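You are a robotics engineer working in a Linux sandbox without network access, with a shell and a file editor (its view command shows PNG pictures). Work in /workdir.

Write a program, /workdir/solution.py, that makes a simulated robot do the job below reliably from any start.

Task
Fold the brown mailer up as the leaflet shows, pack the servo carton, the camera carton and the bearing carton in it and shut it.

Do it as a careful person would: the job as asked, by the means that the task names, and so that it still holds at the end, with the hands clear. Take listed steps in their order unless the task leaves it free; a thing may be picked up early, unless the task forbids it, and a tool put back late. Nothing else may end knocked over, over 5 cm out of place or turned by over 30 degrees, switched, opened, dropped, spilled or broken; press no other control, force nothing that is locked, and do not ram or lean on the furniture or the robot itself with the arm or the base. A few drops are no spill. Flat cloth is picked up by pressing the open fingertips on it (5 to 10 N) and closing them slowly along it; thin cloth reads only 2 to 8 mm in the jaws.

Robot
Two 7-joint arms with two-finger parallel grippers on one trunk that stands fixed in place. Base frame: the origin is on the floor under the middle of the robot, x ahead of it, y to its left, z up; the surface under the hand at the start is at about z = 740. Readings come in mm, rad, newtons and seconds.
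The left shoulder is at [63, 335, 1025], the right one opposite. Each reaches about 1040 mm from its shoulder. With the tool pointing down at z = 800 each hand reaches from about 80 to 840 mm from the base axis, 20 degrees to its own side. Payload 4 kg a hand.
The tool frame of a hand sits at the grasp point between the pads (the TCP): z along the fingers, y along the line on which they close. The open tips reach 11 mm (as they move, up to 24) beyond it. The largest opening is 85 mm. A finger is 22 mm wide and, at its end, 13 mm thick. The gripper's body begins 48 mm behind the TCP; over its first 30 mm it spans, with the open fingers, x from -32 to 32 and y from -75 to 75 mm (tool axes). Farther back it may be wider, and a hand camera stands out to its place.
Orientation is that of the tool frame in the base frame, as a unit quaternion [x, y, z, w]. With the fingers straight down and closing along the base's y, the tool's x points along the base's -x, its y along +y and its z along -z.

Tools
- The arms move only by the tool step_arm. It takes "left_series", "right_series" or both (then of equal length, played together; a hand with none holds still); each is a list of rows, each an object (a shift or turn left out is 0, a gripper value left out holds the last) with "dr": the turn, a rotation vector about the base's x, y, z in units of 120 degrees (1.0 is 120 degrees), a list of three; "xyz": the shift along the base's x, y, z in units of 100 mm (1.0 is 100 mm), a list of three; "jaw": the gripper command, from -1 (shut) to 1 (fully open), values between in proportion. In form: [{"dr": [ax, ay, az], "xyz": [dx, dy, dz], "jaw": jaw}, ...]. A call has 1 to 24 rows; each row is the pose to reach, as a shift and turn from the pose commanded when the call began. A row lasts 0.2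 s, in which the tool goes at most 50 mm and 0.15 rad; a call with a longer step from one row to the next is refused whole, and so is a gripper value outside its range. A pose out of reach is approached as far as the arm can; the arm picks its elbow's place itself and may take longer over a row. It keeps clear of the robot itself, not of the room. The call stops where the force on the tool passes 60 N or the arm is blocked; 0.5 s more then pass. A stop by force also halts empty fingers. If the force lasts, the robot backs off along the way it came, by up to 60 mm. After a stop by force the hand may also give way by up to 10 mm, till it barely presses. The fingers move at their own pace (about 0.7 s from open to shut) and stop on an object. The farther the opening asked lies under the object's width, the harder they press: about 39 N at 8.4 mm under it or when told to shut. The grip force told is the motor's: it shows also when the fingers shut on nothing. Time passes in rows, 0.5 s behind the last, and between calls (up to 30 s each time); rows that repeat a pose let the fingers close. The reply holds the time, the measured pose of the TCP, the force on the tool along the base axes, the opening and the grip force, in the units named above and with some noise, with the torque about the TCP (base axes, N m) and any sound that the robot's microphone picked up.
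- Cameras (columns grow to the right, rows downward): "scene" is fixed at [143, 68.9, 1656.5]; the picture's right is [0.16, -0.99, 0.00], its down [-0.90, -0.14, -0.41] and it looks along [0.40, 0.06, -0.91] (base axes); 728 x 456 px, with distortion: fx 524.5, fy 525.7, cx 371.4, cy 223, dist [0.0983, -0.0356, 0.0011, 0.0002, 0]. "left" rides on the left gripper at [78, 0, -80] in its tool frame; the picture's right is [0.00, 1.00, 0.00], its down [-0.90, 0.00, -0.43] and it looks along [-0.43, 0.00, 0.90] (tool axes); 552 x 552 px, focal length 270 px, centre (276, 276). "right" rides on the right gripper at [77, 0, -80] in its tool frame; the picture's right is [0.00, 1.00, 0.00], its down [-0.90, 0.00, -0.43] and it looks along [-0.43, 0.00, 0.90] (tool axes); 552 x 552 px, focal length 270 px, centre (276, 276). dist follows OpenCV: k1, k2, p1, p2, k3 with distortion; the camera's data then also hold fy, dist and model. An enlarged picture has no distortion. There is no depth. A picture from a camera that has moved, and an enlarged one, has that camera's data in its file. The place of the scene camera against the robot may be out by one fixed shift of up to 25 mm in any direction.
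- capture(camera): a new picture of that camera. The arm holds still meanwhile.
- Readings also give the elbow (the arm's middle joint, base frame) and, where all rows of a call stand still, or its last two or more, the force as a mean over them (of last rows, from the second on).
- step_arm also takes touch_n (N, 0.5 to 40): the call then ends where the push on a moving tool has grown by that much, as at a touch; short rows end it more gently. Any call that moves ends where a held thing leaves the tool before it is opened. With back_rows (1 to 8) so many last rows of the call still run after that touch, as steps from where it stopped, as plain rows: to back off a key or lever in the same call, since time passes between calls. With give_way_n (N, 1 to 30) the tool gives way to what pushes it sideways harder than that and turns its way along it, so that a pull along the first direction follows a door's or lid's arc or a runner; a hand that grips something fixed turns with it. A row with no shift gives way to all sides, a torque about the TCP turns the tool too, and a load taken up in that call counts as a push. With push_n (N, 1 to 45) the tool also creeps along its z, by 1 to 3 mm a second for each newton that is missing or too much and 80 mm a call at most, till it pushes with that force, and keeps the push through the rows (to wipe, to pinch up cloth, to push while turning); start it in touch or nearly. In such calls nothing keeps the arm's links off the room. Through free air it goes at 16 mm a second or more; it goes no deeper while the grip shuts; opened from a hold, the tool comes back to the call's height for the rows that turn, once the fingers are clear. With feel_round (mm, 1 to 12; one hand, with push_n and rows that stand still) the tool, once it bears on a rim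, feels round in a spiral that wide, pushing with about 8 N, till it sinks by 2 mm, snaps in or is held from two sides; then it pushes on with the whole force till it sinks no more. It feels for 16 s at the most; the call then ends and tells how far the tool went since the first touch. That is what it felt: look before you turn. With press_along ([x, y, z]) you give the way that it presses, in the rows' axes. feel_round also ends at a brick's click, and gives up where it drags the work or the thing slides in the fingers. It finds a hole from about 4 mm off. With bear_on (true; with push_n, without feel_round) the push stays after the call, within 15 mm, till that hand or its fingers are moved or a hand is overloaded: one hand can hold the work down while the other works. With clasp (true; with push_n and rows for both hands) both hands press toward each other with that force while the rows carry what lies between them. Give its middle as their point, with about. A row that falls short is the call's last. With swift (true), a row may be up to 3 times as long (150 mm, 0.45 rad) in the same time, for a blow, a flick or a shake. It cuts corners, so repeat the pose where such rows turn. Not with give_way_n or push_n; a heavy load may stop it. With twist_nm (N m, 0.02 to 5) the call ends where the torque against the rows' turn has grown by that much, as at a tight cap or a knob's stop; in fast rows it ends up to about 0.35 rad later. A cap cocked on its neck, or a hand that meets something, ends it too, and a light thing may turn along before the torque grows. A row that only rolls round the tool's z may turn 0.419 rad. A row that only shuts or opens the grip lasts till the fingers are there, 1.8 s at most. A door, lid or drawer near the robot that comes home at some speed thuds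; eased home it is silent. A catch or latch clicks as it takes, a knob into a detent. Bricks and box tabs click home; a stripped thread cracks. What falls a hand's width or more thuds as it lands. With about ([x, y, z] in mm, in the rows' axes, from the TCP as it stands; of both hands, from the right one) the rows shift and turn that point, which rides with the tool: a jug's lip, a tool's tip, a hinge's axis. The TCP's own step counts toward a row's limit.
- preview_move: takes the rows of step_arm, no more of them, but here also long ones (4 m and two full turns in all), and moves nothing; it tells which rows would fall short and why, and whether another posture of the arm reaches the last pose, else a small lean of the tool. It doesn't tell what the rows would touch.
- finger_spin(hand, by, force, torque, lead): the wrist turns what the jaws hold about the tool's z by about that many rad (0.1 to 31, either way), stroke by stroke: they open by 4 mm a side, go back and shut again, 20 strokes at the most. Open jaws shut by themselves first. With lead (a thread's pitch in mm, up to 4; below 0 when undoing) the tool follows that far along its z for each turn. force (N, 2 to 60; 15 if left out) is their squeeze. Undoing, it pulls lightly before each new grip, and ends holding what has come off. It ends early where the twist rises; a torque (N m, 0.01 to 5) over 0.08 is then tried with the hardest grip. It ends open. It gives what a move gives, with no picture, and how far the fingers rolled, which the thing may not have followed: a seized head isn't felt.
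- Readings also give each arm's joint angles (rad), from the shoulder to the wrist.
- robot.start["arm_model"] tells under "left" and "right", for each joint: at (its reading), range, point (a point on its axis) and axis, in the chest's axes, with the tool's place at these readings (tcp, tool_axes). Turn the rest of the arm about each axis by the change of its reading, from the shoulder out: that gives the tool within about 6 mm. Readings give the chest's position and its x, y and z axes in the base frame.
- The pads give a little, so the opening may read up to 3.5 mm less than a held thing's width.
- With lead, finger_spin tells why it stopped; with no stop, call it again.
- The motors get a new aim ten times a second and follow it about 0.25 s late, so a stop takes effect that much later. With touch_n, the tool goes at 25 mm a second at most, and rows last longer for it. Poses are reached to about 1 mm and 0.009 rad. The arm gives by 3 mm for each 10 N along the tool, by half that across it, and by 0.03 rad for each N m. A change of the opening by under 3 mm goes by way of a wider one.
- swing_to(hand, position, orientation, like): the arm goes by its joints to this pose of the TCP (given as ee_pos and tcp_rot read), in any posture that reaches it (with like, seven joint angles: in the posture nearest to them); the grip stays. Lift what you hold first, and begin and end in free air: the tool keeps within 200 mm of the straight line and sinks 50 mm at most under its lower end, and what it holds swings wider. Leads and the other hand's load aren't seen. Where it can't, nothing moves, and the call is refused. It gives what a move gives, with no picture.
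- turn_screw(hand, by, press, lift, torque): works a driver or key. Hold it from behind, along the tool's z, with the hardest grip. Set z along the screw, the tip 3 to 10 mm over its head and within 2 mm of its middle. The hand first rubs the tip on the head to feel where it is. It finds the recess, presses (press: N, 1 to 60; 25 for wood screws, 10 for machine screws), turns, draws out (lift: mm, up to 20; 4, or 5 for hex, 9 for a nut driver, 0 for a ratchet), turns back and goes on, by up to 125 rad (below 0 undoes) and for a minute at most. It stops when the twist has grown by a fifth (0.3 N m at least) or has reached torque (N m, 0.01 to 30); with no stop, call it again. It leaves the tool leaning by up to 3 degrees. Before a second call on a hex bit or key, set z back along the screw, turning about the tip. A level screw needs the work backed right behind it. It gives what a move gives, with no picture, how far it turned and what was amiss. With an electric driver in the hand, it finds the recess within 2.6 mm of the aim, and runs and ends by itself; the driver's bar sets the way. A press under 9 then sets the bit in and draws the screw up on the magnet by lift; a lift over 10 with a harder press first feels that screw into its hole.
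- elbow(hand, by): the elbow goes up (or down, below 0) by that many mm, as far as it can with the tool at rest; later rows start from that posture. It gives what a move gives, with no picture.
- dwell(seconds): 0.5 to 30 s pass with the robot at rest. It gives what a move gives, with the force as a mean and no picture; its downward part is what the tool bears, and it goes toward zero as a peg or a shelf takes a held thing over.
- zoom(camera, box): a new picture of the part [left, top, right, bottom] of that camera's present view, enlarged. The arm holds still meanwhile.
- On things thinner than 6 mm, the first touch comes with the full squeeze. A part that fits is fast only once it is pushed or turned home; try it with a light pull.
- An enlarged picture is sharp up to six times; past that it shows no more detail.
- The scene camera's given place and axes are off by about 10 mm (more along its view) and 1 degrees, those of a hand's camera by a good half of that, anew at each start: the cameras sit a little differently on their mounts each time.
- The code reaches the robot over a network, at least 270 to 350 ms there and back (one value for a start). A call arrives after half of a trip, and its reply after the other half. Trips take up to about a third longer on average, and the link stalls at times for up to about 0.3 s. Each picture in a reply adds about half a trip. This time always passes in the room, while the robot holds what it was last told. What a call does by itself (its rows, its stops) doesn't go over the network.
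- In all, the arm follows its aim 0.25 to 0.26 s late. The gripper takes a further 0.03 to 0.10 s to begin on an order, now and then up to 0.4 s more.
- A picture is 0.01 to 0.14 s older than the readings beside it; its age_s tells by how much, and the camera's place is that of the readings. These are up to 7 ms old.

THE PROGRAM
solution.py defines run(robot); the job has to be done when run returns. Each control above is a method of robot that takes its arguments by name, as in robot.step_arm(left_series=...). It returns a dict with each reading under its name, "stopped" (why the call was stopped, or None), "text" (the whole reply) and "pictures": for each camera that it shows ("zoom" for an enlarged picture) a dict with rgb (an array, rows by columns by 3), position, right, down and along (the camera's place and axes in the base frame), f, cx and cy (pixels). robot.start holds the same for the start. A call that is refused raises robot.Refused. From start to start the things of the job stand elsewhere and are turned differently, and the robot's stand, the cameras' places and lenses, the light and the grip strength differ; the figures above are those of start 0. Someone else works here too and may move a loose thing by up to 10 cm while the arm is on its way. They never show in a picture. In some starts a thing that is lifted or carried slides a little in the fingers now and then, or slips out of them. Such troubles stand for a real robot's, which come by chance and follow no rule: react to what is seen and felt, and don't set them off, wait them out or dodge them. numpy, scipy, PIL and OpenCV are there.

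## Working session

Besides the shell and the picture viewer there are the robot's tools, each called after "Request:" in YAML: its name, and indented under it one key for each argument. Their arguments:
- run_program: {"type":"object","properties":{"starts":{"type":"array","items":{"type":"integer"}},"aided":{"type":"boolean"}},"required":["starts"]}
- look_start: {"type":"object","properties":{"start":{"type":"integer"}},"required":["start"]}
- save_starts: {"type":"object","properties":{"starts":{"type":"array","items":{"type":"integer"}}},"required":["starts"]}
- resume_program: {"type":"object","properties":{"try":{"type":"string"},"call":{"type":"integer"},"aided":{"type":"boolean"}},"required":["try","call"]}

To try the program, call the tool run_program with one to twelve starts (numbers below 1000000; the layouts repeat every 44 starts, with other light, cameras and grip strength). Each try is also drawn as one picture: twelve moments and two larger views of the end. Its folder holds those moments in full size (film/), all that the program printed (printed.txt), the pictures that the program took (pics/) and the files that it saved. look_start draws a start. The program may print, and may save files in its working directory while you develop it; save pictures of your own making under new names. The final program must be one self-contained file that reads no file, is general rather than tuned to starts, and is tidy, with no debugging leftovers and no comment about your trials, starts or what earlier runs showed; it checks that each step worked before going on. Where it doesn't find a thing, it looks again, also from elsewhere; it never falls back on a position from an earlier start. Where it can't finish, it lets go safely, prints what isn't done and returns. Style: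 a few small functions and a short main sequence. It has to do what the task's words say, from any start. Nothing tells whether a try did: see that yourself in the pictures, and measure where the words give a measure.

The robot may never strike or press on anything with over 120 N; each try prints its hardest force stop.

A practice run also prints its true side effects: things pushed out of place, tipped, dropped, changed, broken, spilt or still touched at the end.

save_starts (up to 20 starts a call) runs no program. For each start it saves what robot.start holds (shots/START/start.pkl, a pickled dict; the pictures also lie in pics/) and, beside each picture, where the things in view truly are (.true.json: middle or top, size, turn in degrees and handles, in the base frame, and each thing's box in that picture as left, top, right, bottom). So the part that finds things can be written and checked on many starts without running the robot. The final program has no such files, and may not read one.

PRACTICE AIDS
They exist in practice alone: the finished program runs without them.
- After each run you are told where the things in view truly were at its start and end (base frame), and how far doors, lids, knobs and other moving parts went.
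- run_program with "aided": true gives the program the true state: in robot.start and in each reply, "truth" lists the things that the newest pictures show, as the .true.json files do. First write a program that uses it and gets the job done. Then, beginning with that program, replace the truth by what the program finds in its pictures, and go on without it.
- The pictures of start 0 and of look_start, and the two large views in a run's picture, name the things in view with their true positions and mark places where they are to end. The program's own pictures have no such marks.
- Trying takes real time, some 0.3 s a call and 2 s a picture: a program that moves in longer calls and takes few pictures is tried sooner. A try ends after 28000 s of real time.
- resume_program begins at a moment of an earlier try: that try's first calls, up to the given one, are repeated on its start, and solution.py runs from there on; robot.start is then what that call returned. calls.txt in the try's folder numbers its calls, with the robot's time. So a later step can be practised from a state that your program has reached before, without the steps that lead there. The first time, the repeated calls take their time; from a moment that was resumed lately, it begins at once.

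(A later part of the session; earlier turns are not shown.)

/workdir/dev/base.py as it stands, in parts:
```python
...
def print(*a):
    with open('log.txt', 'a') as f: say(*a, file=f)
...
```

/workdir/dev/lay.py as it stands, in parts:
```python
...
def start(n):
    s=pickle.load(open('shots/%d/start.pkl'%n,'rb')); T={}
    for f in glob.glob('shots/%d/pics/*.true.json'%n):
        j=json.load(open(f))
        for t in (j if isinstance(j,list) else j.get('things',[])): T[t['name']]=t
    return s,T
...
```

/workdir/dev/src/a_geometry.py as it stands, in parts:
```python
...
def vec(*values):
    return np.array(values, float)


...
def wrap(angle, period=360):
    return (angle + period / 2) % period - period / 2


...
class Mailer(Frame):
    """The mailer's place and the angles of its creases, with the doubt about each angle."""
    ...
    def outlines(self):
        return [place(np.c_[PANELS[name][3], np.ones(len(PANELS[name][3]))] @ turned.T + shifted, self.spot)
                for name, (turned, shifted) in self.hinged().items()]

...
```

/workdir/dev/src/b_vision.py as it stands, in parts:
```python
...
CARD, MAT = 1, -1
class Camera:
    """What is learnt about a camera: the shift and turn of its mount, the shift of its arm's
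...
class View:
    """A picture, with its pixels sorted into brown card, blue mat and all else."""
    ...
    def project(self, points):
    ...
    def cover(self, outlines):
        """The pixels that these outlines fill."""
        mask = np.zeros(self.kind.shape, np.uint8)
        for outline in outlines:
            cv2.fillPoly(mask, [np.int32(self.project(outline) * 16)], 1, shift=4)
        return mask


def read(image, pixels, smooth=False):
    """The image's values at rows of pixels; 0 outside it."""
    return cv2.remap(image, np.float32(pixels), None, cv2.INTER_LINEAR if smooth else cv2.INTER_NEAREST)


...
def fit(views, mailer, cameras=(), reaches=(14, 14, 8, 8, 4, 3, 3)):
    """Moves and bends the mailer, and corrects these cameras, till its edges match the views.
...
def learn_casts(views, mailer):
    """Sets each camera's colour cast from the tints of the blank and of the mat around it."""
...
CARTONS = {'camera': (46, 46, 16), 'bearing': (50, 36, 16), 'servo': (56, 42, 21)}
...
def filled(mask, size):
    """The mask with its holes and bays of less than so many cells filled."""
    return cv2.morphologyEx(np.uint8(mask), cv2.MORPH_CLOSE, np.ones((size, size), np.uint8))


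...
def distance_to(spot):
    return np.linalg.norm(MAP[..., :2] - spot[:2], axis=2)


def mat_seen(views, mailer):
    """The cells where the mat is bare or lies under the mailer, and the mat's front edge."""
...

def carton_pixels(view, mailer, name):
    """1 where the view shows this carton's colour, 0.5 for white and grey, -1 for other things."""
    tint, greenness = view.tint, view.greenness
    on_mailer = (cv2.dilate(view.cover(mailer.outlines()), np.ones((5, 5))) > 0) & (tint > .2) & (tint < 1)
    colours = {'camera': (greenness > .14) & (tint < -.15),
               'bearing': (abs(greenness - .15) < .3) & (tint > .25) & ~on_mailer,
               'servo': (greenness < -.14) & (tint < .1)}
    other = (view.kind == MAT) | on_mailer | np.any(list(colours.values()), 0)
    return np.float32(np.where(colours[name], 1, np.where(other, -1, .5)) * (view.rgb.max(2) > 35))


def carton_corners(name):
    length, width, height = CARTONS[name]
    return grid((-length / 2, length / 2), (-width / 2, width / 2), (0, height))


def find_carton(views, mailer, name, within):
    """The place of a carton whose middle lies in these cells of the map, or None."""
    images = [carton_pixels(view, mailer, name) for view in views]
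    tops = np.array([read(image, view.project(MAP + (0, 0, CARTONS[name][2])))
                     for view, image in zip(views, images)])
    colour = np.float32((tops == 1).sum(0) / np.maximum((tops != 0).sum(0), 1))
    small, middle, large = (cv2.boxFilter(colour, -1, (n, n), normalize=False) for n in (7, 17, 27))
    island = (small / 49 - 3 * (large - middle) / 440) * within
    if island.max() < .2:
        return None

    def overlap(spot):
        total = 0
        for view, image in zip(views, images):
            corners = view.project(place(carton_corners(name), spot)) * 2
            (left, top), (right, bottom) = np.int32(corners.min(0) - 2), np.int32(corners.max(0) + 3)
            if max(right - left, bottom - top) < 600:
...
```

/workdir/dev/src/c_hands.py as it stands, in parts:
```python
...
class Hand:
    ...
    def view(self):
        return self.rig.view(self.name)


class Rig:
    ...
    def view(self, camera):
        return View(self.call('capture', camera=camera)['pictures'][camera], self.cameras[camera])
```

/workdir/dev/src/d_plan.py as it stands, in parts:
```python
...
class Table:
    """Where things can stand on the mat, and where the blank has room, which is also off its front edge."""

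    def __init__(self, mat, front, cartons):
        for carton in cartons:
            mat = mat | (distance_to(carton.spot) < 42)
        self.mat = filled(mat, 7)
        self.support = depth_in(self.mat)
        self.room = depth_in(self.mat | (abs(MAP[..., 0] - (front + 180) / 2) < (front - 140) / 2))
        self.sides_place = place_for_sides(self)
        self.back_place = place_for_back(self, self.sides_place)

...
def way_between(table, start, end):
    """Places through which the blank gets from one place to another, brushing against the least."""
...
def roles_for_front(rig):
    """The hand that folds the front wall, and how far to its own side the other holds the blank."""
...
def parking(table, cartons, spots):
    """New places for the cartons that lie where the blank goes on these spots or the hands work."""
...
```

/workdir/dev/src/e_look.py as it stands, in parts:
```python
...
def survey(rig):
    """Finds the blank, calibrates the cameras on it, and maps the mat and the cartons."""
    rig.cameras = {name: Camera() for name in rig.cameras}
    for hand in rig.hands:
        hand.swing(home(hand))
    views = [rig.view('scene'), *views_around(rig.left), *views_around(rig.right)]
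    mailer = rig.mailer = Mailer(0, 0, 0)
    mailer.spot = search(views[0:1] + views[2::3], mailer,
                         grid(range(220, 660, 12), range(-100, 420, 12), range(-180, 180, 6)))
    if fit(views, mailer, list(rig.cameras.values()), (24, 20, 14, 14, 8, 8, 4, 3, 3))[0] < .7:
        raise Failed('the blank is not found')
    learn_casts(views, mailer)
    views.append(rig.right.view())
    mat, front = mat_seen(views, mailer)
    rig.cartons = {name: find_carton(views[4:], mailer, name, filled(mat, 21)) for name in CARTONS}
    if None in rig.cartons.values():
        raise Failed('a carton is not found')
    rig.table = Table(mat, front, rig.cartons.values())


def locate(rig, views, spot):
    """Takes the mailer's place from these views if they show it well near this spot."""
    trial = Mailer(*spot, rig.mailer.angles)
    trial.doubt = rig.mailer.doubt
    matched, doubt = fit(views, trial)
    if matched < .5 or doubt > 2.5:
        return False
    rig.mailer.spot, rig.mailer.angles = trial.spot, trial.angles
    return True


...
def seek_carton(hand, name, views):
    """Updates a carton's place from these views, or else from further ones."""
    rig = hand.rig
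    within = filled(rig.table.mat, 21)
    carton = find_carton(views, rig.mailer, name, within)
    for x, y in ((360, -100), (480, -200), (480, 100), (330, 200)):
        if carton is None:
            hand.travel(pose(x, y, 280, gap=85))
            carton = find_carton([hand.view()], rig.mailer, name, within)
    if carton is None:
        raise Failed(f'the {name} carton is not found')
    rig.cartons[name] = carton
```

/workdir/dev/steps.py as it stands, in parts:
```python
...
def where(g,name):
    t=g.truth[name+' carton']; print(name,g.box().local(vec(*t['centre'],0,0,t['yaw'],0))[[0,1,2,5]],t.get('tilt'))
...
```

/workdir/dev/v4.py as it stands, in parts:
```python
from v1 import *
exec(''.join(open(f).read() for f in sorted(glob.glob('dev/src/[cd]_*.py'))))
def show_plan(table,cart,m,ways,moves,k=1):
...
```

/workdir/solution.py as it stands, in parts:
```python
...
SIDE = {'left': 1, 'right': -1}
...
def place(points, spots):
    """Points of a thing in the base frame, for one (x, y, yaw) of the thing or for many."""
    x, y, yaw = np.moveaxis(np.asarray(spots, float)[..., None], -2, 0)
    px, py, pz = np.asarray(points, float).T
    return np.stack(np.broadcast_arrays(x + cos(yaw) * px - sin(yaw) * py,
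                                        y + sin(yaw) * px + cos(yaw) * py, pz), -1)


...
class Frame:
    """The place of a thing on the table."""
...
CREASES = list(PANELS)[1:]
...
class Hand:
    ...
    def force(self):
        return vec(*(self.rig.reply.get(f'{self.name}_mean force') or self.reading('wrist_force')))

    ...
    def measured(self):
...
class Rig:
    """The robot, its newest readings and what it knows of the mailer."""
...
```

View /workdir/dev/s.png

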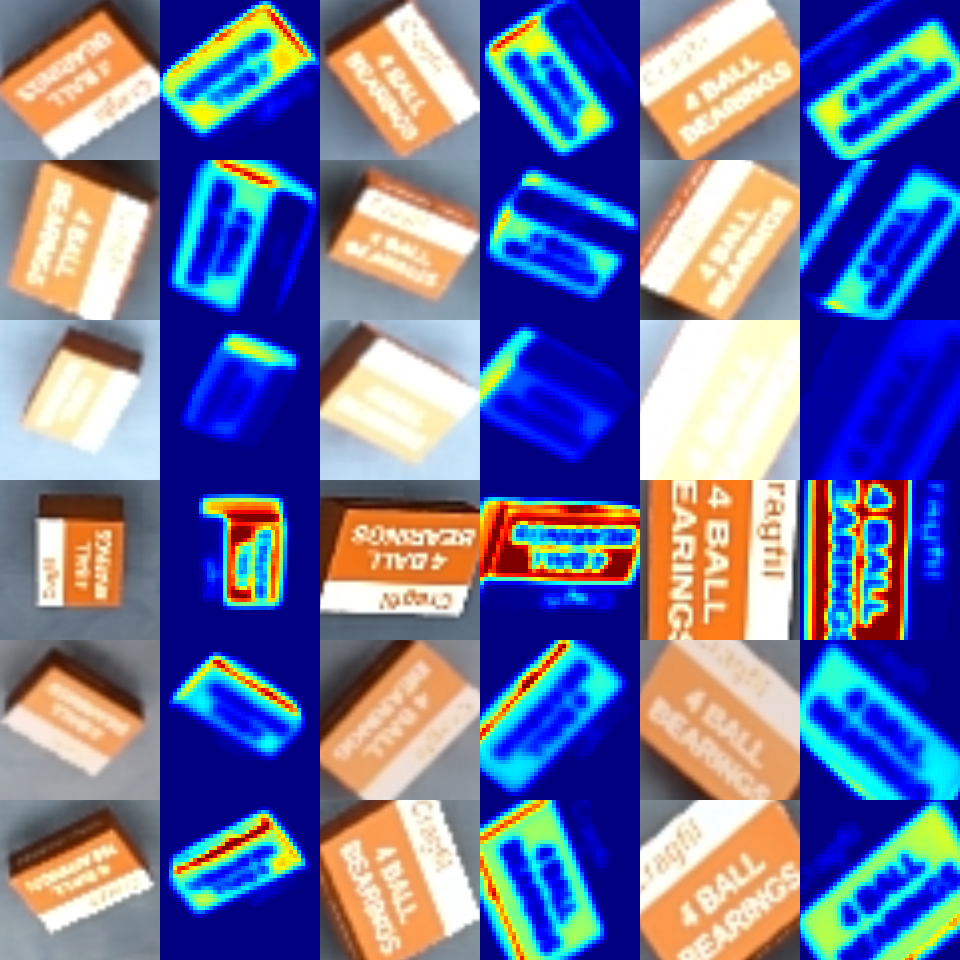

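```bash
cd /workdir; python3 - <<'E'
p='dev/src/b_vision.py'; s=open(p).read()
a=s.index('def carton_pixels'); b=s.index('def carton_corners')
s=s[:a]+'''def carton_pixels(view, mailer, name):
    """1 where the view shows this carton's colour, 0.5 for white, -1 for the mat, the mailer and
    the other cartons, and a little less than 0 for all else."""
    tint, greenness, red = view.tint, view.greenness, view.rgb[..., 0]
    on_mailer = (cv2.dilate(view.cover(mailer.outlines()), np.ones((5, 5))) > 0) & (view.kind == CARD)
    bright = red > min(1.3 * np.median(red[view.kind == MAT]), 250)
    colours = {'camera': (greenness > .14) & (tint < -.15),
               'bearing': (abs(greenness - .15) < .3) & (tint > np.where(bright, .25, .7)) & ~on_mailer,
               'servo': (greenness < -.14) & (tint < .1)}
    other = (view.kind == MAT) | on_mailer | np.any(list(colours.values()), 0)
    return np.float32(np.select([view.rgb.max(2) < 35, colours[name], other, bright], [-.01, 1, -1, .5], -.1))


'''+s[b:]
a=s.index("    colour = np.float32((tops == 1)"); b=s.index("    if island.max()")
s=s[:a]+'''    seen = np.maximum((tops != 0).sum(0), 1)
    colour, ground = (np.float32((tops == value).sum(0) / seen) for value in (1, -1))
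    middle, large = (cv2.boxFilter(3 * colour - .5 * ground, -1, (n, n), normalize=False) for n in (15, 23))
    island = (cv2.blur(colour, (7, 7)) - (large - middle) / 304 - .4) * within
'''+s[b:]
s=s.replace("if island.max() < .2:","if island.max() < .15:")
open(p,'w').write(s)
E
python3 dev/v4.py
cat > dev/v6.py <<'E'
from v1 import *
for n in range(44):
    s,T=start(n); M=T['brown mailer']; cams={k:Camera() for k in s['pictures']}
    views={k:View(p,cams[k]) for k,p in s['pictures'].items()}
    m=Mailer(*M['centre'][:2],wrap(M['yaw']+90)); fit(list(views.values()),m,list(cams.values()),(24,20,14,14,8,8,4,3,3)); learn_casts(list(views.values()),m)
    mat,front=mat_seen(list(views.values()),m); out=[]
    for nm in CARTONS:
        t=T[nm+' carton']; v=views['right']; px=v.project(vec(*t['centre'][:2],10)[None])[0]
        if not(30<px.min() and px.max()<520): out.append('(out)'); continue
        c=find_carton([v],m,nm,filled(mat,21))
        e=None if c is None else np.r_[c.spot[:2]-t['centre'][:2],wrap(c.spot[2]-t['yaw'],90 if nm=='camera' else 180)].round(0)
        out.append(str(e)+('' if e is not None and abs(e).max()<12 else ' !%s'%px.round()))
    print(n,*out)
E
python3 dev/v6.py
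```

```text
0 295 [-0.06, -0.02, 0.03] [ 1.  -2.  -0.8] [1.5 0.  0.8] [ 1.   0.  -0.5] 1.2 s None None
    [435. 190.  15.] [490. 195.   8.] 1.5 s
11 295 [0.11, 0.04, 0.05] [ 1.5 -1.5  0.5] [ 1.5 -1.   0.5] [ 1.5 -1.  -0.8] 1.0 s None None
    [420. 130.   5.] [465. 145.  12.] 1.2 s
23 240 [0.04, -0.06, -0.05] [-1.   0.5 -0.2] [-1.5 -1.  -1.2] [-0.5  0.   0. ] 1.0 s None None
    [405. 140.  25.] [465. 145.  12.] 1.3 s
37 185 [0.05, -0.03, -0.01] [0.5 0.5 0.2] [ 0.   0.  -0.2] [0.5 0.  0.2] 1.1 s None None
    [395. 190.  35.] [490. 195.   8.] 1.4 s
4 195 [0.02, 0.13, 0.06] [-1.5 -1.5 -0.5] [-1.5 -2.  -1.5] [-0.5 -1.  -0.5] 1.3 s [747.0, 261.0, 873.0] [420.0, 193.0, 265.0]
    [400. 140.  40.] [465. 140.  12.] 1.6 s
6 345 [0.02, 0.05, 0.07] [-2.5  0.5 -1.2] [-1.5 -0.5 -0.2] [-2.  0. -1.] 1.0 s None None
    [435. 190.  15.] [490. 195.   8.] 1.3 s
0 [-2. -5. -1.] [-2. -4.  1.] [-3. -4.  0.]
1 [-3. -1. -1.] [-4. -4.  2.] [-6. -4. -0.]
2 [-2.  2. -0.] [-2.  2. -0.] [-2.  3.  0.]
3 [ 4. -1.  0.] [ 4. -2.  0.] [ 4. -0.  0.]
4 [-4.  0.  0.] [-2. -0. -2.] [-4.  0. -1.]
5 [ 2.  4. -2.] [-0.  2.  1.] [-1.  3.  0.]
6 [2. 4. 0.] [ 2.  3. -1.] [2. 4. 2.]
7 [ 0. -1.  0.] [ 1. -2.  2.] [ 1. -2.  0.]
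8 [-2. -2. -2.] [-2. -0.  0.] [-2. -4. -6.]
9 [ 2. -4.  0.] [ 3. -3. -0.] [ 1. -4.  0.]
10 [-2.  4. -1.] [ 0.  4. -0.] [-1.  4. -1.]
11 [-2. -4. -0.] [-3. -4. -1.] [-4. -4.  1.]
12 [ 1. -2.  3.] [ 2. -1.  0.] [ 2. -1.  1.]
13 [-2.  1.  0.] [-0.  3. -0.] [-2. -1.  1.]
14 [-2. -2.  4.] [-4. -2. -3.] [-6. -1.  2.]
15 [-2. -2. -0.] [-2. -3.  0.] [-4. -2.  0.]
16 [ 5.  2. -2.] [ 4.  1. -1.] [ 2.  2. -1.]
17 [ 4. -2.  1.] [ 2. -2.  0.] [ 2. -1.  0.]
18 [2. 1. 1.] [ 2. -1. -1.] [1. 1. 0.]
19 [-2.  0.  0.] [-2. -1.  0.] [-3. -1.  1.]
20 [ 3. -2. -0.] (out) [ 2. -2. -0.]
21 [ 1.  7. -0.] [3. 4. 0.] [2. 6. 2.]
22 [1. 4. 4.] [-0.  4. -2.] [0. 4. 1.]
23 (out) [-0. -2. -0.] [ 1. -2.  0.]
24 [ 4. -3.  0.] [ 4. -2.  0.] [ 4. -2.  1.]
25 [ 1. -0. -1.] [-0.  2. -2.] [-1.  0. -2.]
26 [ 0. -0.  0.] [ 1. -0. -2.] [ 0. -2.  0.]
27 [1. 2. 1.] [ 2.  1. -2.] [2. 1. 1.]
28 [0. 2. 2.] [1. 0. 1.] [0. 0. 1.]
29 [ 7. -3. -3.] [ 6. -1.  1.] [ 4. -1.  0.]
30 [-1. -3.  1.] [-2. -3.  0.] [-1. -4.  0.]
31 None ![398. 372.] [-4.  3.  2.] [-4.  2. -1.]
32 [ 2.  5. -0.] [2. 5. 0.] [2. 4. 1.]
33 (out) [2. 0. 0.] [ 1.  2. -0.]
34 [ 0. -2.  0.] [ 0. -1.  1.] [-0. -2.  0.]
35 [-2.  0.  0.] [-1. -1. -1.] [-2.  0.  0.]
36 [-2. -2.  0.] [-1. -3.  0.] [-2. -2.  0.]
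37 [-0.  4.  0.] [0. 4. 0.] [-0.  1. -0.]
38 [ 2. -2. -1.] [ 2. -2.  0.] [ 2. -4. -0.]
39 [4. 2. 1.] [4. 2. 3.] [4. 1. 0.]
40 [ 3. -4. -2.] [ 3. -4.  1.] [ 4. -2. -0.]
41 [ 0.  2. -0.] [2. 0. 0.] [ 1. -0.  0.]
42 [-3. -0. -0.] [-2. -1.  0.] [-2.  0.  0.]
43 [-1.  1. -0.] [-2.  1. -1.] [-2.  1.  0.]
```

```bash
cd /workdir; cat > dev/v7.py <<'E'
from v1 import *
n=31
s,T=start(n); M=T['brown mailer']; cams={k:Camera() for k in s['pictures']}
views={k:View(p,cams[k]) for k,p in s['pictures'].items()}
m=Mailer(*M['centre'][:2],wrap(M['yaw']+90)); fit(list(views.values()),m,list(cams.values()),(24,20,14,14,8,8,4,3,3)); learn_casts(list(views.values()),m)
v=views['right']; im=carton_pixels(v,m,'camera'); print(v.camera.cast, v.tint[368:376,394:402], v.greenness[368:376,394:402])
mat,front=mat_seen(list(views.values()),m)
Image.fromarray(np.hstack([v.picture['rgb'],np.uint8(127+127*im)[...,None].repeat(3,2),cv2.resize(np.uint8(filled(mat,21)*100+mat*100)[::-1,::-1],(552,552))[...,None].repeat(3,2)])).save('dev/s.png')
E
python3 dev/v7.py
```

```text
0.061168194 [[0.13 0.14 0.14 0.14 0.15 0.14 0.14 0.13]
 [0.14 0.14 0.14 0.15 0.15 0.15 0.15 0.14]
 [0.14 0.14 0.14 0.15 0.15 0.15 0.15 0.15]
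 [0.15 0.14 0.14 0.15 0.15 0.15 0.15 0.16]
 [0.15 0.15 0.15 0.15 0.15 0.15 0.15 0.15]
 [0.15 0.15 0.15 0.14 0.15 0.15 0.15 0.15]
 [0.15 0.15 0.14 0.14 0.14 0.15 0.15 0.14]
 [0.15 0.15 0.14 0.14 0.14 0.14 0.14 0.13]] [[0.03 0.02 0.01 0.01 0.01 0.01 0.01 0.01]
 [0.03 0.02 0.01 0.01 0.01 0.01 0.02 0.02]
 [0.03 0.02 0.01 0.01 0.01 0.02 0.02 0.02]
 [0.02 0.02 0.02 0.01 0.01 0.02 0.02 0.02]
 [0.02 0.02 0.02 0.01 0.01 0.02 0.02 0.02]
 [0.02 0.02 0.02 0.01 0.01 0.02 0.02 0.02]
 [0.03 0.02 0.02 0.01 0.01 0.01 0.02 0.02]
 [0.03 0.02 0.01 0.01 0.01 0.01 0.02 0.02]]
```

View /workdir/dev/s.png

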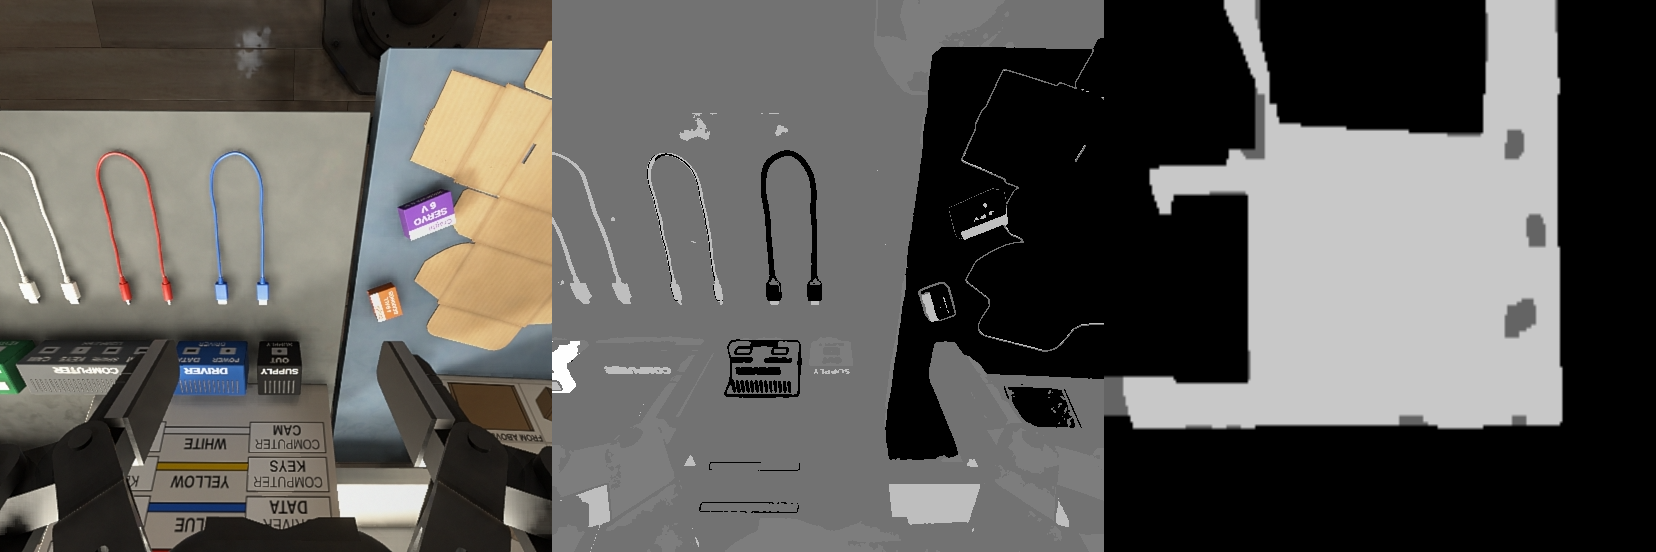

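```bash
cd /workdir; python3 - <<'E'
p='dev/src/d_plan.py'; s=open(p).read()
s=s.replace('''    def __init__(self, mat, front, cartons):
        for carton in cartons:
            mat = mat | (distance_to(carton.spot) < 42)
        self.mat = filled(mat, 7)
''','''    def __init__(self, mat, front):
        self.mat = filled(mat, 21)
''')
open(p,'w').write(s)
p='dev/src/e_look.py'; s=open(p).read()
a=s.index("    views.append(rig.right.view())"); b=s.index("def locate")
s=s[:a]+'''    rig.table = Table(*mat_seen(views, mailer))


'''+s[b:]
s=s.replace("maps the mat and the cartons","maps the mat")
s=s.replace("""    within = filled(rig.table.mat, 21)
""","").replace("name, within)","name, rig.table.mat)")
open(p,'w').write(s)
E
cat > dev/debug.py <<'E'


# ================================================================ DEBUG
import pickle, base64, zlib, time
np.set_printoptions(precision=1, suppress=True, linewidth=200)
class D: n = 0; truth = {}; cur = []; rig = None; states = {}
def log(*a):
    with open('log.txt', 'a') as f: print('#%d' % D.n, *a, file=f)
_call = Rig.call
def call(self, tool, **kw):
    D.n += 1
    r = _call(self, tool, **kw)
    for t in r.get('truth') or []: D.truth[t['name']] = t | {'n': D.n}
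    if r.get('stopped') and 'held thing' not in r['stopped']: log('STOP', r['stopped'][:100], *[local(h) for h in self.hands])
    elif r.get('stopped'): log('held-stop')
    for l in r['text'].split('\n'):
        if 'heard' in l: log('HEARD', l[:100])
    return r
Rig.call = call
def local(h):
    m = h.rig.mailer; q = h.measured(); return np.r_[place([(*(q[:2] - m.spot[:2]), q[2])], (0, 0, -m.spot[2]))[0]].round(0), h.force().round(0)
def tname(c):
    c = {'front': 'front wall', 'back': 'back wall', 'tuck': 'tuck flap'}.get(c, c)
    return 'brown mailer ' + c.replace('wing', 'lid wing').replace('outer', 'outer wall').replace('inner', 'inner wall').replace('ridge', 'wall top')
def short(c): return ''.join(w[0] for w in c.split()).upper() + ('' if ' ' in c else c[1])
def tspot():
    t = D.truth.get('brown mailer')
    return None if t is None else vec(*t['centre'][:2], wrap(t['yaw'] + 90))
def angles(rig):
    out = []
    for c in CREASES:
        t = D.truth.get(tname(c)); e = rig.mailer.angles[c]
        if t and D.n - t['n'] < 4 and (abs(t['now']) > 2.5 or abs(e) > 2.5): out.append('%s %.0f/%.0f' % (short(c), t['now'], e))
    return ' '.join(out)
_fit = fit
def fit(views, mailer, *a):
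    q = _fit(views, mailer, *a); t = tspot()
    log('  fit', len(views), 'm %.2f d %.1f' % q, mailer.spot, '' if t is None else 'err %s %s' % (wrap(mailer.spot - t), '' if D.n - D.truth['brown mailer']['n'] < 3 else 'old'))
    D.fits.append((D.n, [(k, v.picture.get('file')) for v in views for k, c in D.rig.cameras.items() if c is v.camera], t, dict(mailer.angles), dict(mailer.doubt), mailer.spot))
    return q
D.fits = []
_confirm = confirm
def confirm(hand, crease, *a):
    try: _confirm(hand, crease, *a)
    finally: log(' confirm', crease, '%.0f' % hand.rig.mailer.angles[crease], '|', angles(hand.rig))
_find = find_carton
def find_carton(views, mailer, name, within):
    c = _find(views, mailer, name, within); t = D.truth.get(name + ' carton')
    log('  carton', name, c and c.spot, 'err', c and t and np.r_[c.spot[:2] - t['centre'][:2], wrap(c.spot[2] - t['yaw'], 90 if name == 'camera' else 180)],
        t and tspot() is not None and ('in', place([(*(t['centre'][:2] - tspot()[:2]), t['centre'][2] - 740)], (0, 0, -tspot()[2]))[0], t.get('tilt')))
    return c
def state(rig):
    return dict(cams={k: (c.error, c.cast) for k, c in rig.cameras.items()}, m=(rig.mailer.spot, dict(rig.mailer.angles), dict(rig.mailer.doubt)),
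                cartons={k: c.spot for k, c in rig.cartons.items()}, table=rig.table and dict(vars(rig.table)),
                hands=[(h.bearing, h.post, h.aim) for h in rig.hands])
def restore(rig, s):
    for k, (e, c) in s['cams'].items(): rig.cameras[k].error, rig.cameras[k].cast = e, c
    rig.mailer.spot, rig.mailer.angles, rig.mailer.doubt = s['m']
    rig.cartons = {k: Frame(*v) for k, v in s['cartons'].items()}
    rig.table = Table.__new__(Table); vars(rig.table).update(s['table'])
    for h, v in zip(rig.hands, s['hands']): h.bearing, h.post, h.aim = v
_steps = list_steps
def list_steps(rig):
    D.rig = rig; steps = _steps(rig); D.steps = steps
    if RESUME: D.n = RESUME[0]; restore(rig, pickle.loads(zlib.decompress(base64.b64decode(RESUME[1]))))
    D.k = FIRST
    return steps[FIRST:LAST]
_attempt = attempt
def attempt(rig, step, arguments, *a):
    log('STEP', D.k, step.__name__, *[getattr(a, 'name', a) for a in arguments if a is not rig], 't=%.0f' % rig.reply['clock'], time.strftime('%H:%M:%S'))
    if D.k: open('state%02d.pk' % D.k, 'wb').write(zlib.compress(pickle.dumps((D.n, state(rig)))))
    D.k += 1
    _attempt(rig, step, arguments, *a)
    if step is survey: log('places', rig.table.back_place, rig.table.sides_place, *[c.error for c in rig.cameras.values()])
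_back = back_off
def back_off(rig):
    import sys
    log('FAILED', str(sys.exc_info()[1])[:150], *[local(h) for h in rig.hands])
    D.fails = getattr(D, 'fails', 0) + 1
    if D.fails > MAXFAIL:
        rig.view('scene'); log('angles', angles(rig)); raise StopIteration
    _back(rig)
_run = run
def run(robot):
    try: _run(robot)
    except StopIteration: print('debug stop')
    log('END t=%.0f' % D.rig.reply['clock'], time.strftime('%H:%M:%S'))
E
cat > dev/mk <<'E'
#!/usr/bin/env python3
"""mk final | mk [first[:last]] [from=RUN] [fail=N]"""
import sys,glob,pickle,zlib,base64,os,time
os.chdir('/workdir')
src=''.join(open(f).read() for f in sorted(glob.glob('dev/src/*.py')))
args=sys.argv[1:]
if args!=['final']:
    o=dict(a.split('=') for a in args if '=' in a); r=([a for a in args if '=' not in a] or ['0:'])[0].split(':')+['']
    first=int(r[0] or 0); resume=None
    if 'from' in o:
        d=glob.glob('runs/'+o['from']+'*')[0]; n,s=pickle.loads(zlib.decompress(open(d+'/state%02d.pk'%first,'rb').read()))
        resume=(n,base64.b64encode(zlib.compress(pickle.dumps(s))).decode()); print('resume',os.path.basename(d),'call',n)
    src+='\nFIRST, LAST, MAXFAIL = %d, %s, %s\nRESUME = %r\n'%(first,r[1] or None,o.get('fail',3),resume)+open('dev/debug.py').read()
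    if 'extra' in o: src+=open(o['extra']).read()
open('solution.py','w').write(src); compile(src,'solution.py','exec'); print(len(src.split('\n')),'lines',time.strftime('%H:%M'))
E
cat > dev/lg <<'E'
#!/bin/bash
# lg RUNPREFIX [regex]
for d in $(ls -d /workdir/runs/$1* | sort -V); do echo "== $(basename $d)"; cut -c1-${W:-190} $d/log.txt | grep -E "${2:-.}"; done; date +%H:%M
E
chmod +x dev/mk dev/lg
cat > dev/v8.py <<'E'
from v1 import *
exec(''.join(open(f).read() for f in sorted(glob.glob('dev/src/[cd]_*.py'))))
from v4 import show_plan
ims=[]
for n in range(44):
    s,T=start(n); M=T['brown mailer']; cams={k:Camera() for k in s['pictures']}
    views=[View(p,cams[k]) for k,p in s['pictures'].items()]
    m=Mailer(*M['centre'][:2],wrap(M['yaw']+90)); fit(views,m,list(cams.values()),(24,20,14,14,8,8,4,3,3)); learn_casts(views,m)
    mat,front=mat_seen(views,m); table=Table(mat,front)
    cart={nm:Frame(*T[nm+' carton']['centre'][:2],T[nm+' carton']['yaw']) for nm in CARTONS}
    ways=[way_between(table,m.spot,table.back_place),way_between(table,table.back_place,table.sides_place)]
    moves=parking(table,cart,np.vstack(ways))
    class H:
        def __init__(s,n): s.name=n; s.side=SIDE[n]
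    class R: pass
    r=R(); r.mailer=m; r.table=table; r.hands=H('left'),H('right'); h,y=roles_for_front(r)
    print(n,m.spot.round(),table.back_place,table.sides_place,h.name,y,len(moves))
    im=show_plan(table,cart,m,ways,moves,1); cv2.putText(im,str(n),(2,12),0,.45,(255,255,0)); ims.append(im)
ims+=[ims[0]*0]*4
Image.fromarray(np.vstack([np.hstack(ims[k:k+8]) for k in range(0,48,8)])).save('dev/s.png')
E
python3 dev/v8.py
```

```text
0 [418. 211.  16.] [435. 190.  15.] [490. 195.   8.] right 180 2
1 [359.  39.  30.] [405. 100.  25.] [465. 105.  12.] right 135 1
2 [412. 165. -18.] [410. 150.  20.] [470. 155.  12.] left 180 2
3 [445. 121. -10.] [415. 140.  15.] [465. 145.  12.] left 180 1
4 [340. 229. -31.] [400. 150.  40.] [465. 145.  12.] right 180 3
5 [409. 285. -17.] [410. 190.  20.] [490. 195.   8.] right 180 3
6 [478. 222.  -1.] [435. 190.  15.] [490. 195.   8.] left 180 2
7 [386. 178.  28.] [410. 150.  20.] [470. 155.  12.] right 135 3
8 [326. 199. -23.] [385. 140.  40.] [465. 140.   8.] right 180 3
9 [347. 171. -36.] [390. 150.  40.] [470. 155.  12.] right 180 3
10 [308. 171.   3.] [395. 190.  30.] [490. 195.   8.] right 135 3
11 [ 428.   90. -177.] [420. 140.  10.] [465. 145.  12.] left -180 0
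12 [394.  93.  -1.] [405. 190.  40.] [490. 195.   8.] left 180 3
13 [374. 103.  -6.] [400. 140.  30.] [465. 145.  12.] left 180 0
14 [421. 298. -20.] [405. 190.  25.] [490. 195.   8.] right 180 3
15 [545. 144.  65.] [430. 140.   5.] [470. 155.  12.] right 180 2
16 [410.  82. -14.] [415. 110.  15.] [465. 110.  12.] left 180 1
17 [466. 259.   6.] [435. 190.  15.] [490. 195.   8.] right 180 2
18 [475. 155.  -1.] [430. 140.   5.] [465. 145.  12.] left 180 1
19 [352.  88. -10.] [405. 140.  40.] [465. 145.  12.] left 180 2
20 [356. 101.  34.] [390. 130.  40.] [460. 130.   8.] right 135 3
21 [455. 130.  -1.] [430. 150.  15.] [465. 145.  12.] left 180 0
22 [537. 194. -49.] [430. 140.   5.] [465. 145.  12.] left 180 2
23 [439.  59.   4.] [405. 140.  25.] [465. 145.  12.] right 180 2
24 [454. 174.  61.] [410. 150.  20.] [470. 155.  12.] right 135 3
25 [304. 109.   5.] [390. 140.  40.] [465. 145.  12.] right 135 3
26 [369. 124.  -3.] [395. 140.  35.] [460. 140.  12.] right 180 2
27 [357. 193. -19.] [410. 150.  25.] [470. 155.  12.] right 180 1
28 [341. 150.   8.] [395. 140.  30.] [465. 145.  12.] right 135 2
29 [537. 153. -78.] [430. 140.   5.] [465. 145.  12.] left 135 1
30 [389. 196. -12.] [405. 190.  25.] [490. 195.   8.] right 180 3
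31 [413.  12. -16.] [430. 140.   5.] [465. 145.  12.] left 180 1
32 [448. 184.   1.] [415. 190.  20.] [490. 195.   8.] right 180 3
33 [380. 165.  37.] [400. 200.  35.] [490. 195.   8.] right 135 2
34 [436.  96. -26.] [435. 140.  35.] [465. 145.  12.] left 180 1
35 [511.  98.  45.] [430. 100.   5.] [465. 105.  12.] right 180 2
36 [417.  78.  10.] [430. 140.   5.] [465. 145.  12.] right 180 1
37 [304. 190. -16.] [390. 190.  35.] [490. 195.   8.] right 180 2
38 [448.  67.  16.] [430. 140.   5.] [465. 145.  12.] right 180 2
39 [410. 141. -63.] [430. 150.  25.] [470. 155.  12.] left 135 0
40 [419.  82.  19.] [430. 140.   5.] [465. 145.  12.] right 180 1
41 [519. 130.  13.] [430. 140.   5.] [465. 145.  12.] right 180 2
42 [403. 188. -59.] [405. 150.  25.] [470. 155.  12.] left 135 2
43 [436. 196.  13.] [435. 190.  15.] [490. 195.   8.] right 180 3
```

View /workdir/dev/s.png

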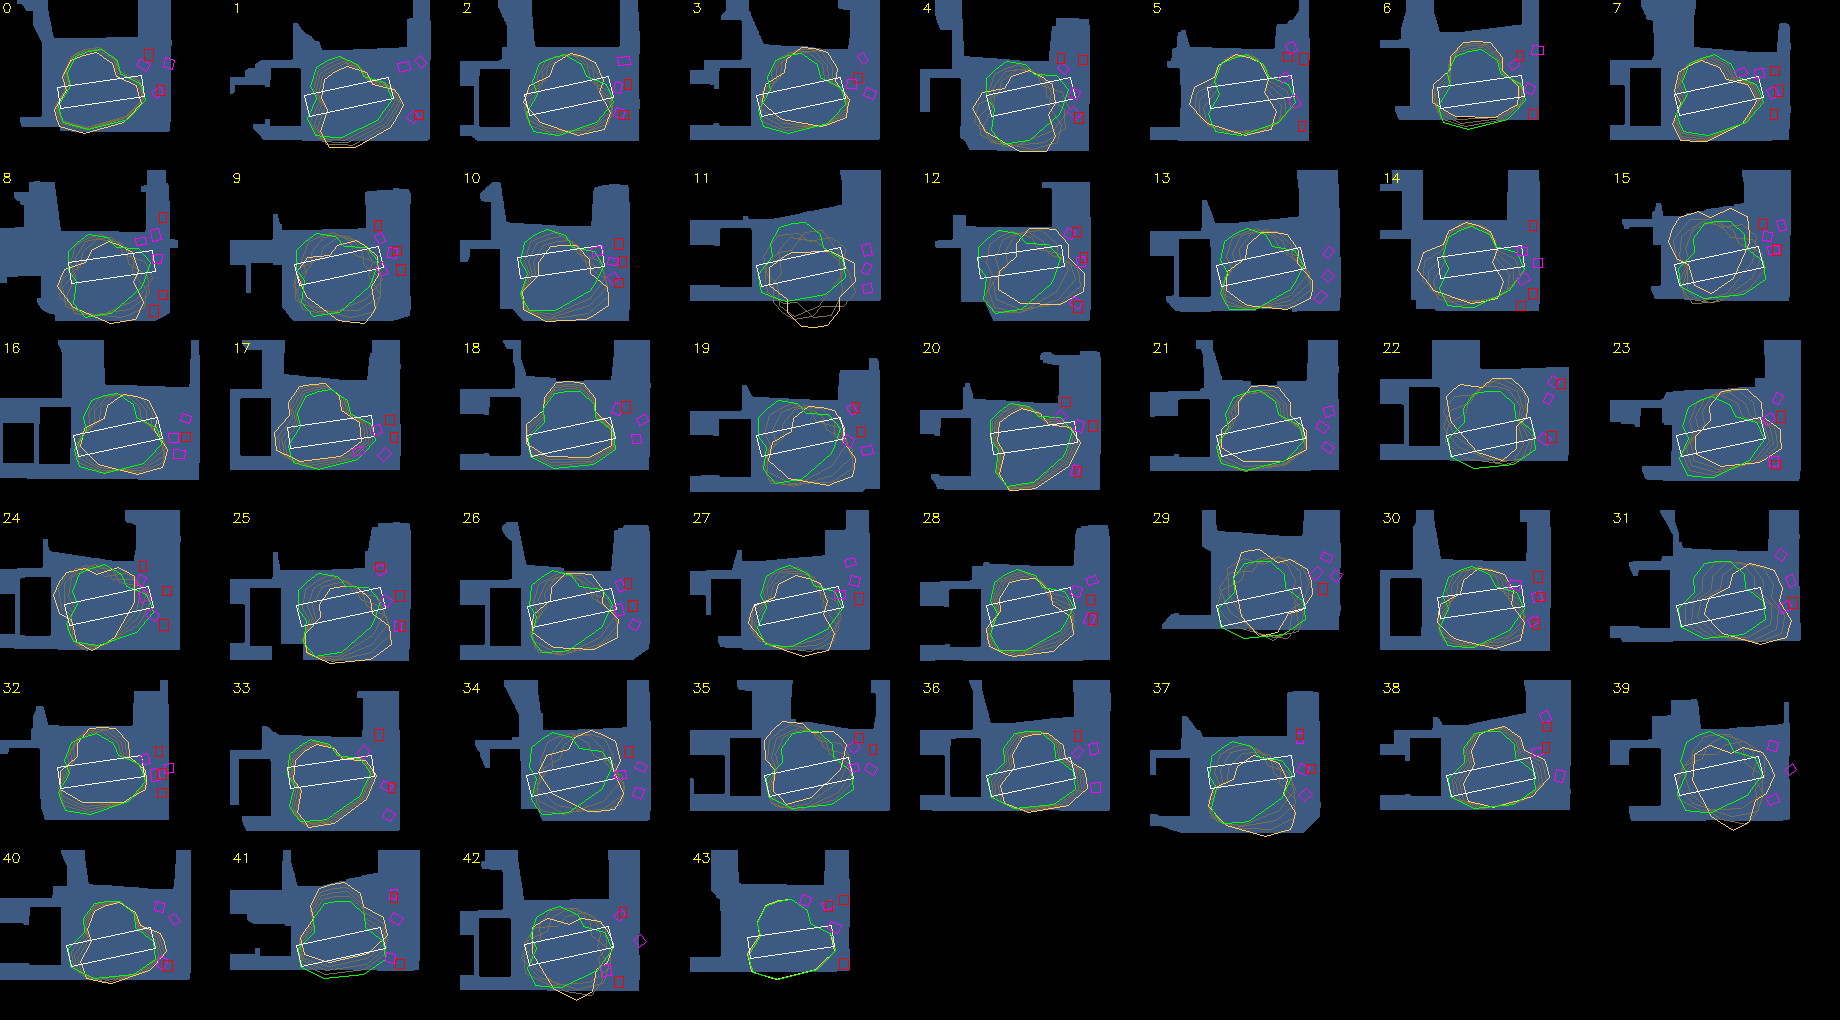

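```bash
cd /workdir; sed -i 's/name, rig.table.mat)/name, rig.table.support > -30)/' dev/src/e_look.py; dev/mk 0: fail=1
```

```text
1365 lines 15:04
```

Request:
run_program:
  starts: [21,0]
  aided: true

```text
start 21: the program ran to its end; ended at 736 s after 335 calls; force stops 1, the hardest at 60 N; side effects: none; picture: runs/053_start21/film.png
truly, at the start (base frame, mm): brown mailer middle [456.0, 126.0, 741.0], turned -92.0 degrees; servo carton middle [515.0, -161.0, 750.0], turned 57.0 degrees; brown mailer inside top [460.0, 126.0, 742.0], turned -92.0 degrees; camera carton middle [593.0, -195.0, 748.0], turned -164.0 degrees; bearing carton middle [414.0, -190.0, 748.0], turned 55.0 degrees; brown mailer left back ear middle [539.0, 230.0, 741.0], turned to 0.0 degrees (shut 90.0, open 0.0); brown mailer back wall middle [538.0, 124.0, 741.0], turned to -0.0 degrees (shut 90.0, open 0.0); brown mailer left outer wall middle [459.0, 244.0, 741.0], turned to -0.0 degrees (shut 90.0, open 0.0); brown mailer left wall top middle [460.0, 277.0, 741.0], turned to -0.0 degrees (shut 90.0, open 0.0); brown mailer left lid wing middle [621.0, 221.0, 741.0], turned to 0.0 degrees (shut 90.0, open 0.0); brown mailer lid middle [618.0, 122.0, 741.0], turned to -0.0 degrees (shut 90.0, open 0.0); blue plug middle [578.0, -385.0, 745.0], turned -90.0 degrees; brown mailer left inner wall middle [461.0, 309.0, 741.0], turned to -0.0 degrees (shut 90.0, open 0.0); brown mailer left front ear middle [379.0, 235.0, 741.0], turned to -0.0 degrees (shut 90.0, open 0.0); blue lead middle [471.0, -415.0, 742.0]; brown mailer front wall middle [375.0, 128.0, 741.0], turned to 0.0 degrees (shut 90.0, open 0.0)
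truly, at the end (base frame, mm): brown mailer middle [468.0, 145.0, 741.0], turned -79.0 degrees; servo carton middle [515.0, -161.0, 750.0], turned 57.0 degrees; brown mailer inside top [472.0, 146.0, 742.0], turned -79.0 degrees; camera carton middle [675.0, -185.0, 748.0], turned -176.0 degrees; bearing carton middle [414.0, -190.0, 748.0], turned 55.0 degrees; brown mailer left lid wing middle [506.0, 254.0, 852.0], turned to 1.0 degrees (shut 90.0, open 0.0); pin cap middle [395.0, 418.0, 752.0], turned 90.0 degrees; brown mailer left wall top middle [451.0, 228.0, 802.0], turned to 83.4 degrees (shut 90.0, open 0.0); brown mailer left outer wall middle [450.0, 231.0, 772.0], turned to 89.5 degrees (shut 90.0, open 0.0); brown mailer left inner wall middle [452.0, 225.0, 773.0], turned to 95.9 degrees (shut 90.0, open 0.0); claw link middle [395.0, 495.0, 757.0], turned -90.0 degrees; blue plug middle [578.0, -385.0, 745.0], turned -90.0 degrees; gear arm middle [460.0, 495.0, 757.0], turned -90.0 degrees; parts board middle [510.0, 470.0, 747.0], turned -90.0 degrees; brown mailer tuck flap middle [528.0, 157.0, 928.0], turned to -2.1 degrees (shut 90.0, open 0.0); brown mailer lid middle [526.0, 157.0, 851.0], turned to 6.0 degrees (shut 90.0, open 0.0)
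truly, parts that move: brown mailer left back ear turns from 90 (shut) to 0 (open) degrees: 0 at the start, -1.1 to 151.2 on the way, 89.4 at the end; brown mailer back wall turns from 90 (shut) to 0 (open) degrees: -0 at the start, -0.1 to 86.6 on the way, 83.2 at the end; brown mailer left outer wall turns from 90 (shut) to 0 (open) degrees: -0 at the start, -0 to 90.5 on the way, 89.5 at the end; brown mailer left wall top turns from 90 (shut) to 0 (open) degrees: -0 at the start, -3 to 84.1 on the way, 83.4 at the end; brown mailer left lid wing turns from 90 (shut) to 0 (open) degrees: 0 at the start, 0 to 1.3 on the way, 1 at the end; brown mailer lid turns from 90 (shut) to 0 (open) degrees: -0 at the start, -0.2 to 18.8 on the way, 6 at the end; brown mailer left inner wall turns from 90 (shut) to 0 (open) degrees: -0 at the start, -0.1 to 126.7 on the way, 95.9 at the end; brown mailer left front ear turns from 90 (shut) to 0 (open) degrees: -0 at the start, -18.9 to 150.7 on the way, 89.4 at the end
raise_front: the front crease stands at 15 degrees
pack: the camera carton is not in the fingers
debug stop

start 0: the program ran to its end; ended at 121 s after 46 calls; force stops 0; side effects: servo carton is still touched; picture: runs/053_start0/film.png
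truly, at the start (base frame, mm): brown mailer middle [421.0, 215.0, 741.0], turned -74.0 degrees; servo carton middle [624.0, -18.0, 750.0], turned 59.0 degrees; brown mailer inside top [425.0, 216.0, 742.0], turned -74.0 degrees; camera carton middle [632.0, -144.0, 748.0], turned -15.0 degrees; bearing carton middle [488.0, -90.0, 748.0], turned -54.0 degrees; brown mailer left back ear middle [468.0, 340.0, 741.0], turned to 0.0 degrees (shut 90.0, open 0.0); brown mailer left lid wing middle [549.0, 356.0, 741.0], turned to 0.0 degrees (shut 90.0, open 0.0); brown mailer back wall middle [499.0, 238.0, 741.0], turned to -0.0 degrees (shut 90.0, open 0.0); brown mailer lid middle [576.0, 260.0, 741.0], turned to -0.0 degrees (shut 90.0, open 0.0); brown mailer left outer wall middle [388.0, 328.0, 741.0], turned to -0.0 degrees (shut 90.0, open 0.0); brown mailer left wall top middle [379.0, 360.0, 741.0], turned to -0.0 degrees (shut 90.0, open 0.0); brown mailer left inner wall middle [370.0, 391.0, 741.0], turned to -0.0 degrees (shut 90.0, open 0.0); brown mailer tuck flap middle [650.0, 282.0, 741.0], turned to -0.0 degrees (shut 90.0, open 0.0); pin cap middle [460.0, 518.0, 752.0], turned 90.0 degrees; gear cover middle [588.0, 528.0, 756.0], turned -90.0 degrees; brown mailer left front ear middle [315.0, 295.0, 741.0], turned to -0.0 degrees (shut 90.0, open 0.0)
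truly, at the end (base frame, mm): brown mailer middle [421.0, 215.0, 741.0], turned -74.0 degrees; servo carton middle [658.0, -39.0, 811.0], turned 55.0 degrees; brown mailer inside top [425.0, 216.0, 742.0], turned -74.0 degrees; camera carton middle [632.0, -144.0, 748.0], turned -15.0 degrees; bearing carton middle [488.0, -90.0, 748.0], turned -54.0 degrees; brown mailer right inner wall middle [472.0, 40.0, 741.0], turned to -0.0 degrees (shut 90.0, open 0.0); brown mailer right lid wing middle [605.0, 165.0, 741.0], turned to 0.0 degrees (shut 90.0, open 0.0); brown mailer right back ear middle [528.0, 135.0, 741.0], turned to 0.0 degrees (shut 90.0, open 0.0); brown mailer right wall top middle [463.0, 71.0, 741.0], turned to -0.0 degrees (shut 90.0, open 0.0); brown mailer right outer wall middle [454.0, 102.0, 741.0], turned to -0.0 degrees (shut 90.0, open 0.0); blue plug middle [578.0, -285.0, 745.0], turned -90.0 degrees; brown mailer left wall top middle [379.0, 360.0, 741.0], turned to -0.0 degrees (shut 90.0, open 0.0); brown mailer left inner wall middle [370.0, 391.0, 741.0], turned to -0.0 degrees (shut 90.0, open 0.0); brown mailer left outer wall middle [388.0, 328.0, 741.0], turned to -0.0 degrees (shut 90.0, open 0.0); brown mailer left front ear middle [315.0, 295.0, 741.0], turned to -0.0 degrees (shut 90.0, open 0.0); brown mailer left back ear middle [468.0, 340.0, 741.0], turned to 0.0 degrees (shut 90.0, open 0.0)
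truly, parts that move: brown mailer left back ear turns from 90 (shut) to 0 (open) degrees: 0 at the start, 0 to 0 on the way, 0 at the end; brown mailer left lid wing turns from 90 (shut) to 0 (open) degrees: 0 at the start, 0 to 0 on the way, 0 at the end; brown mailer back wall turns from 90 (shut) to 0 (open) degrees: -0 at the start, -0 to -0 on the way, -0 at the end; brown mailer lid turns from 90 (shut) to 0 (open) degrees: -0 at the start, -0 to -0 on the way, -0 at the end; brown mailer left outer wall turns from 90 (shut) to 0 (open) degrees: -0 at the start, -0 to -0 on the way, -0 at the end; brown mailer left wall top turns from 90 (shut) to 0 (open) degrees: -0 at the start, -0 to -0 on the way, -0 at the end; brown mailer left inner wall turns from 90 (shut) to 0 (open) degrees: -0 at the start, -0 to -0 on the way, -0 at the end; brown mailer tuck flap turns from 90 (shut) to 0 (open) degrees: -0 at the start, -0 to -0 on the way, -0 at the end
make_room: the right hand falls short of its aim
make_room: the right hand falls short of its aim
debug stop
```

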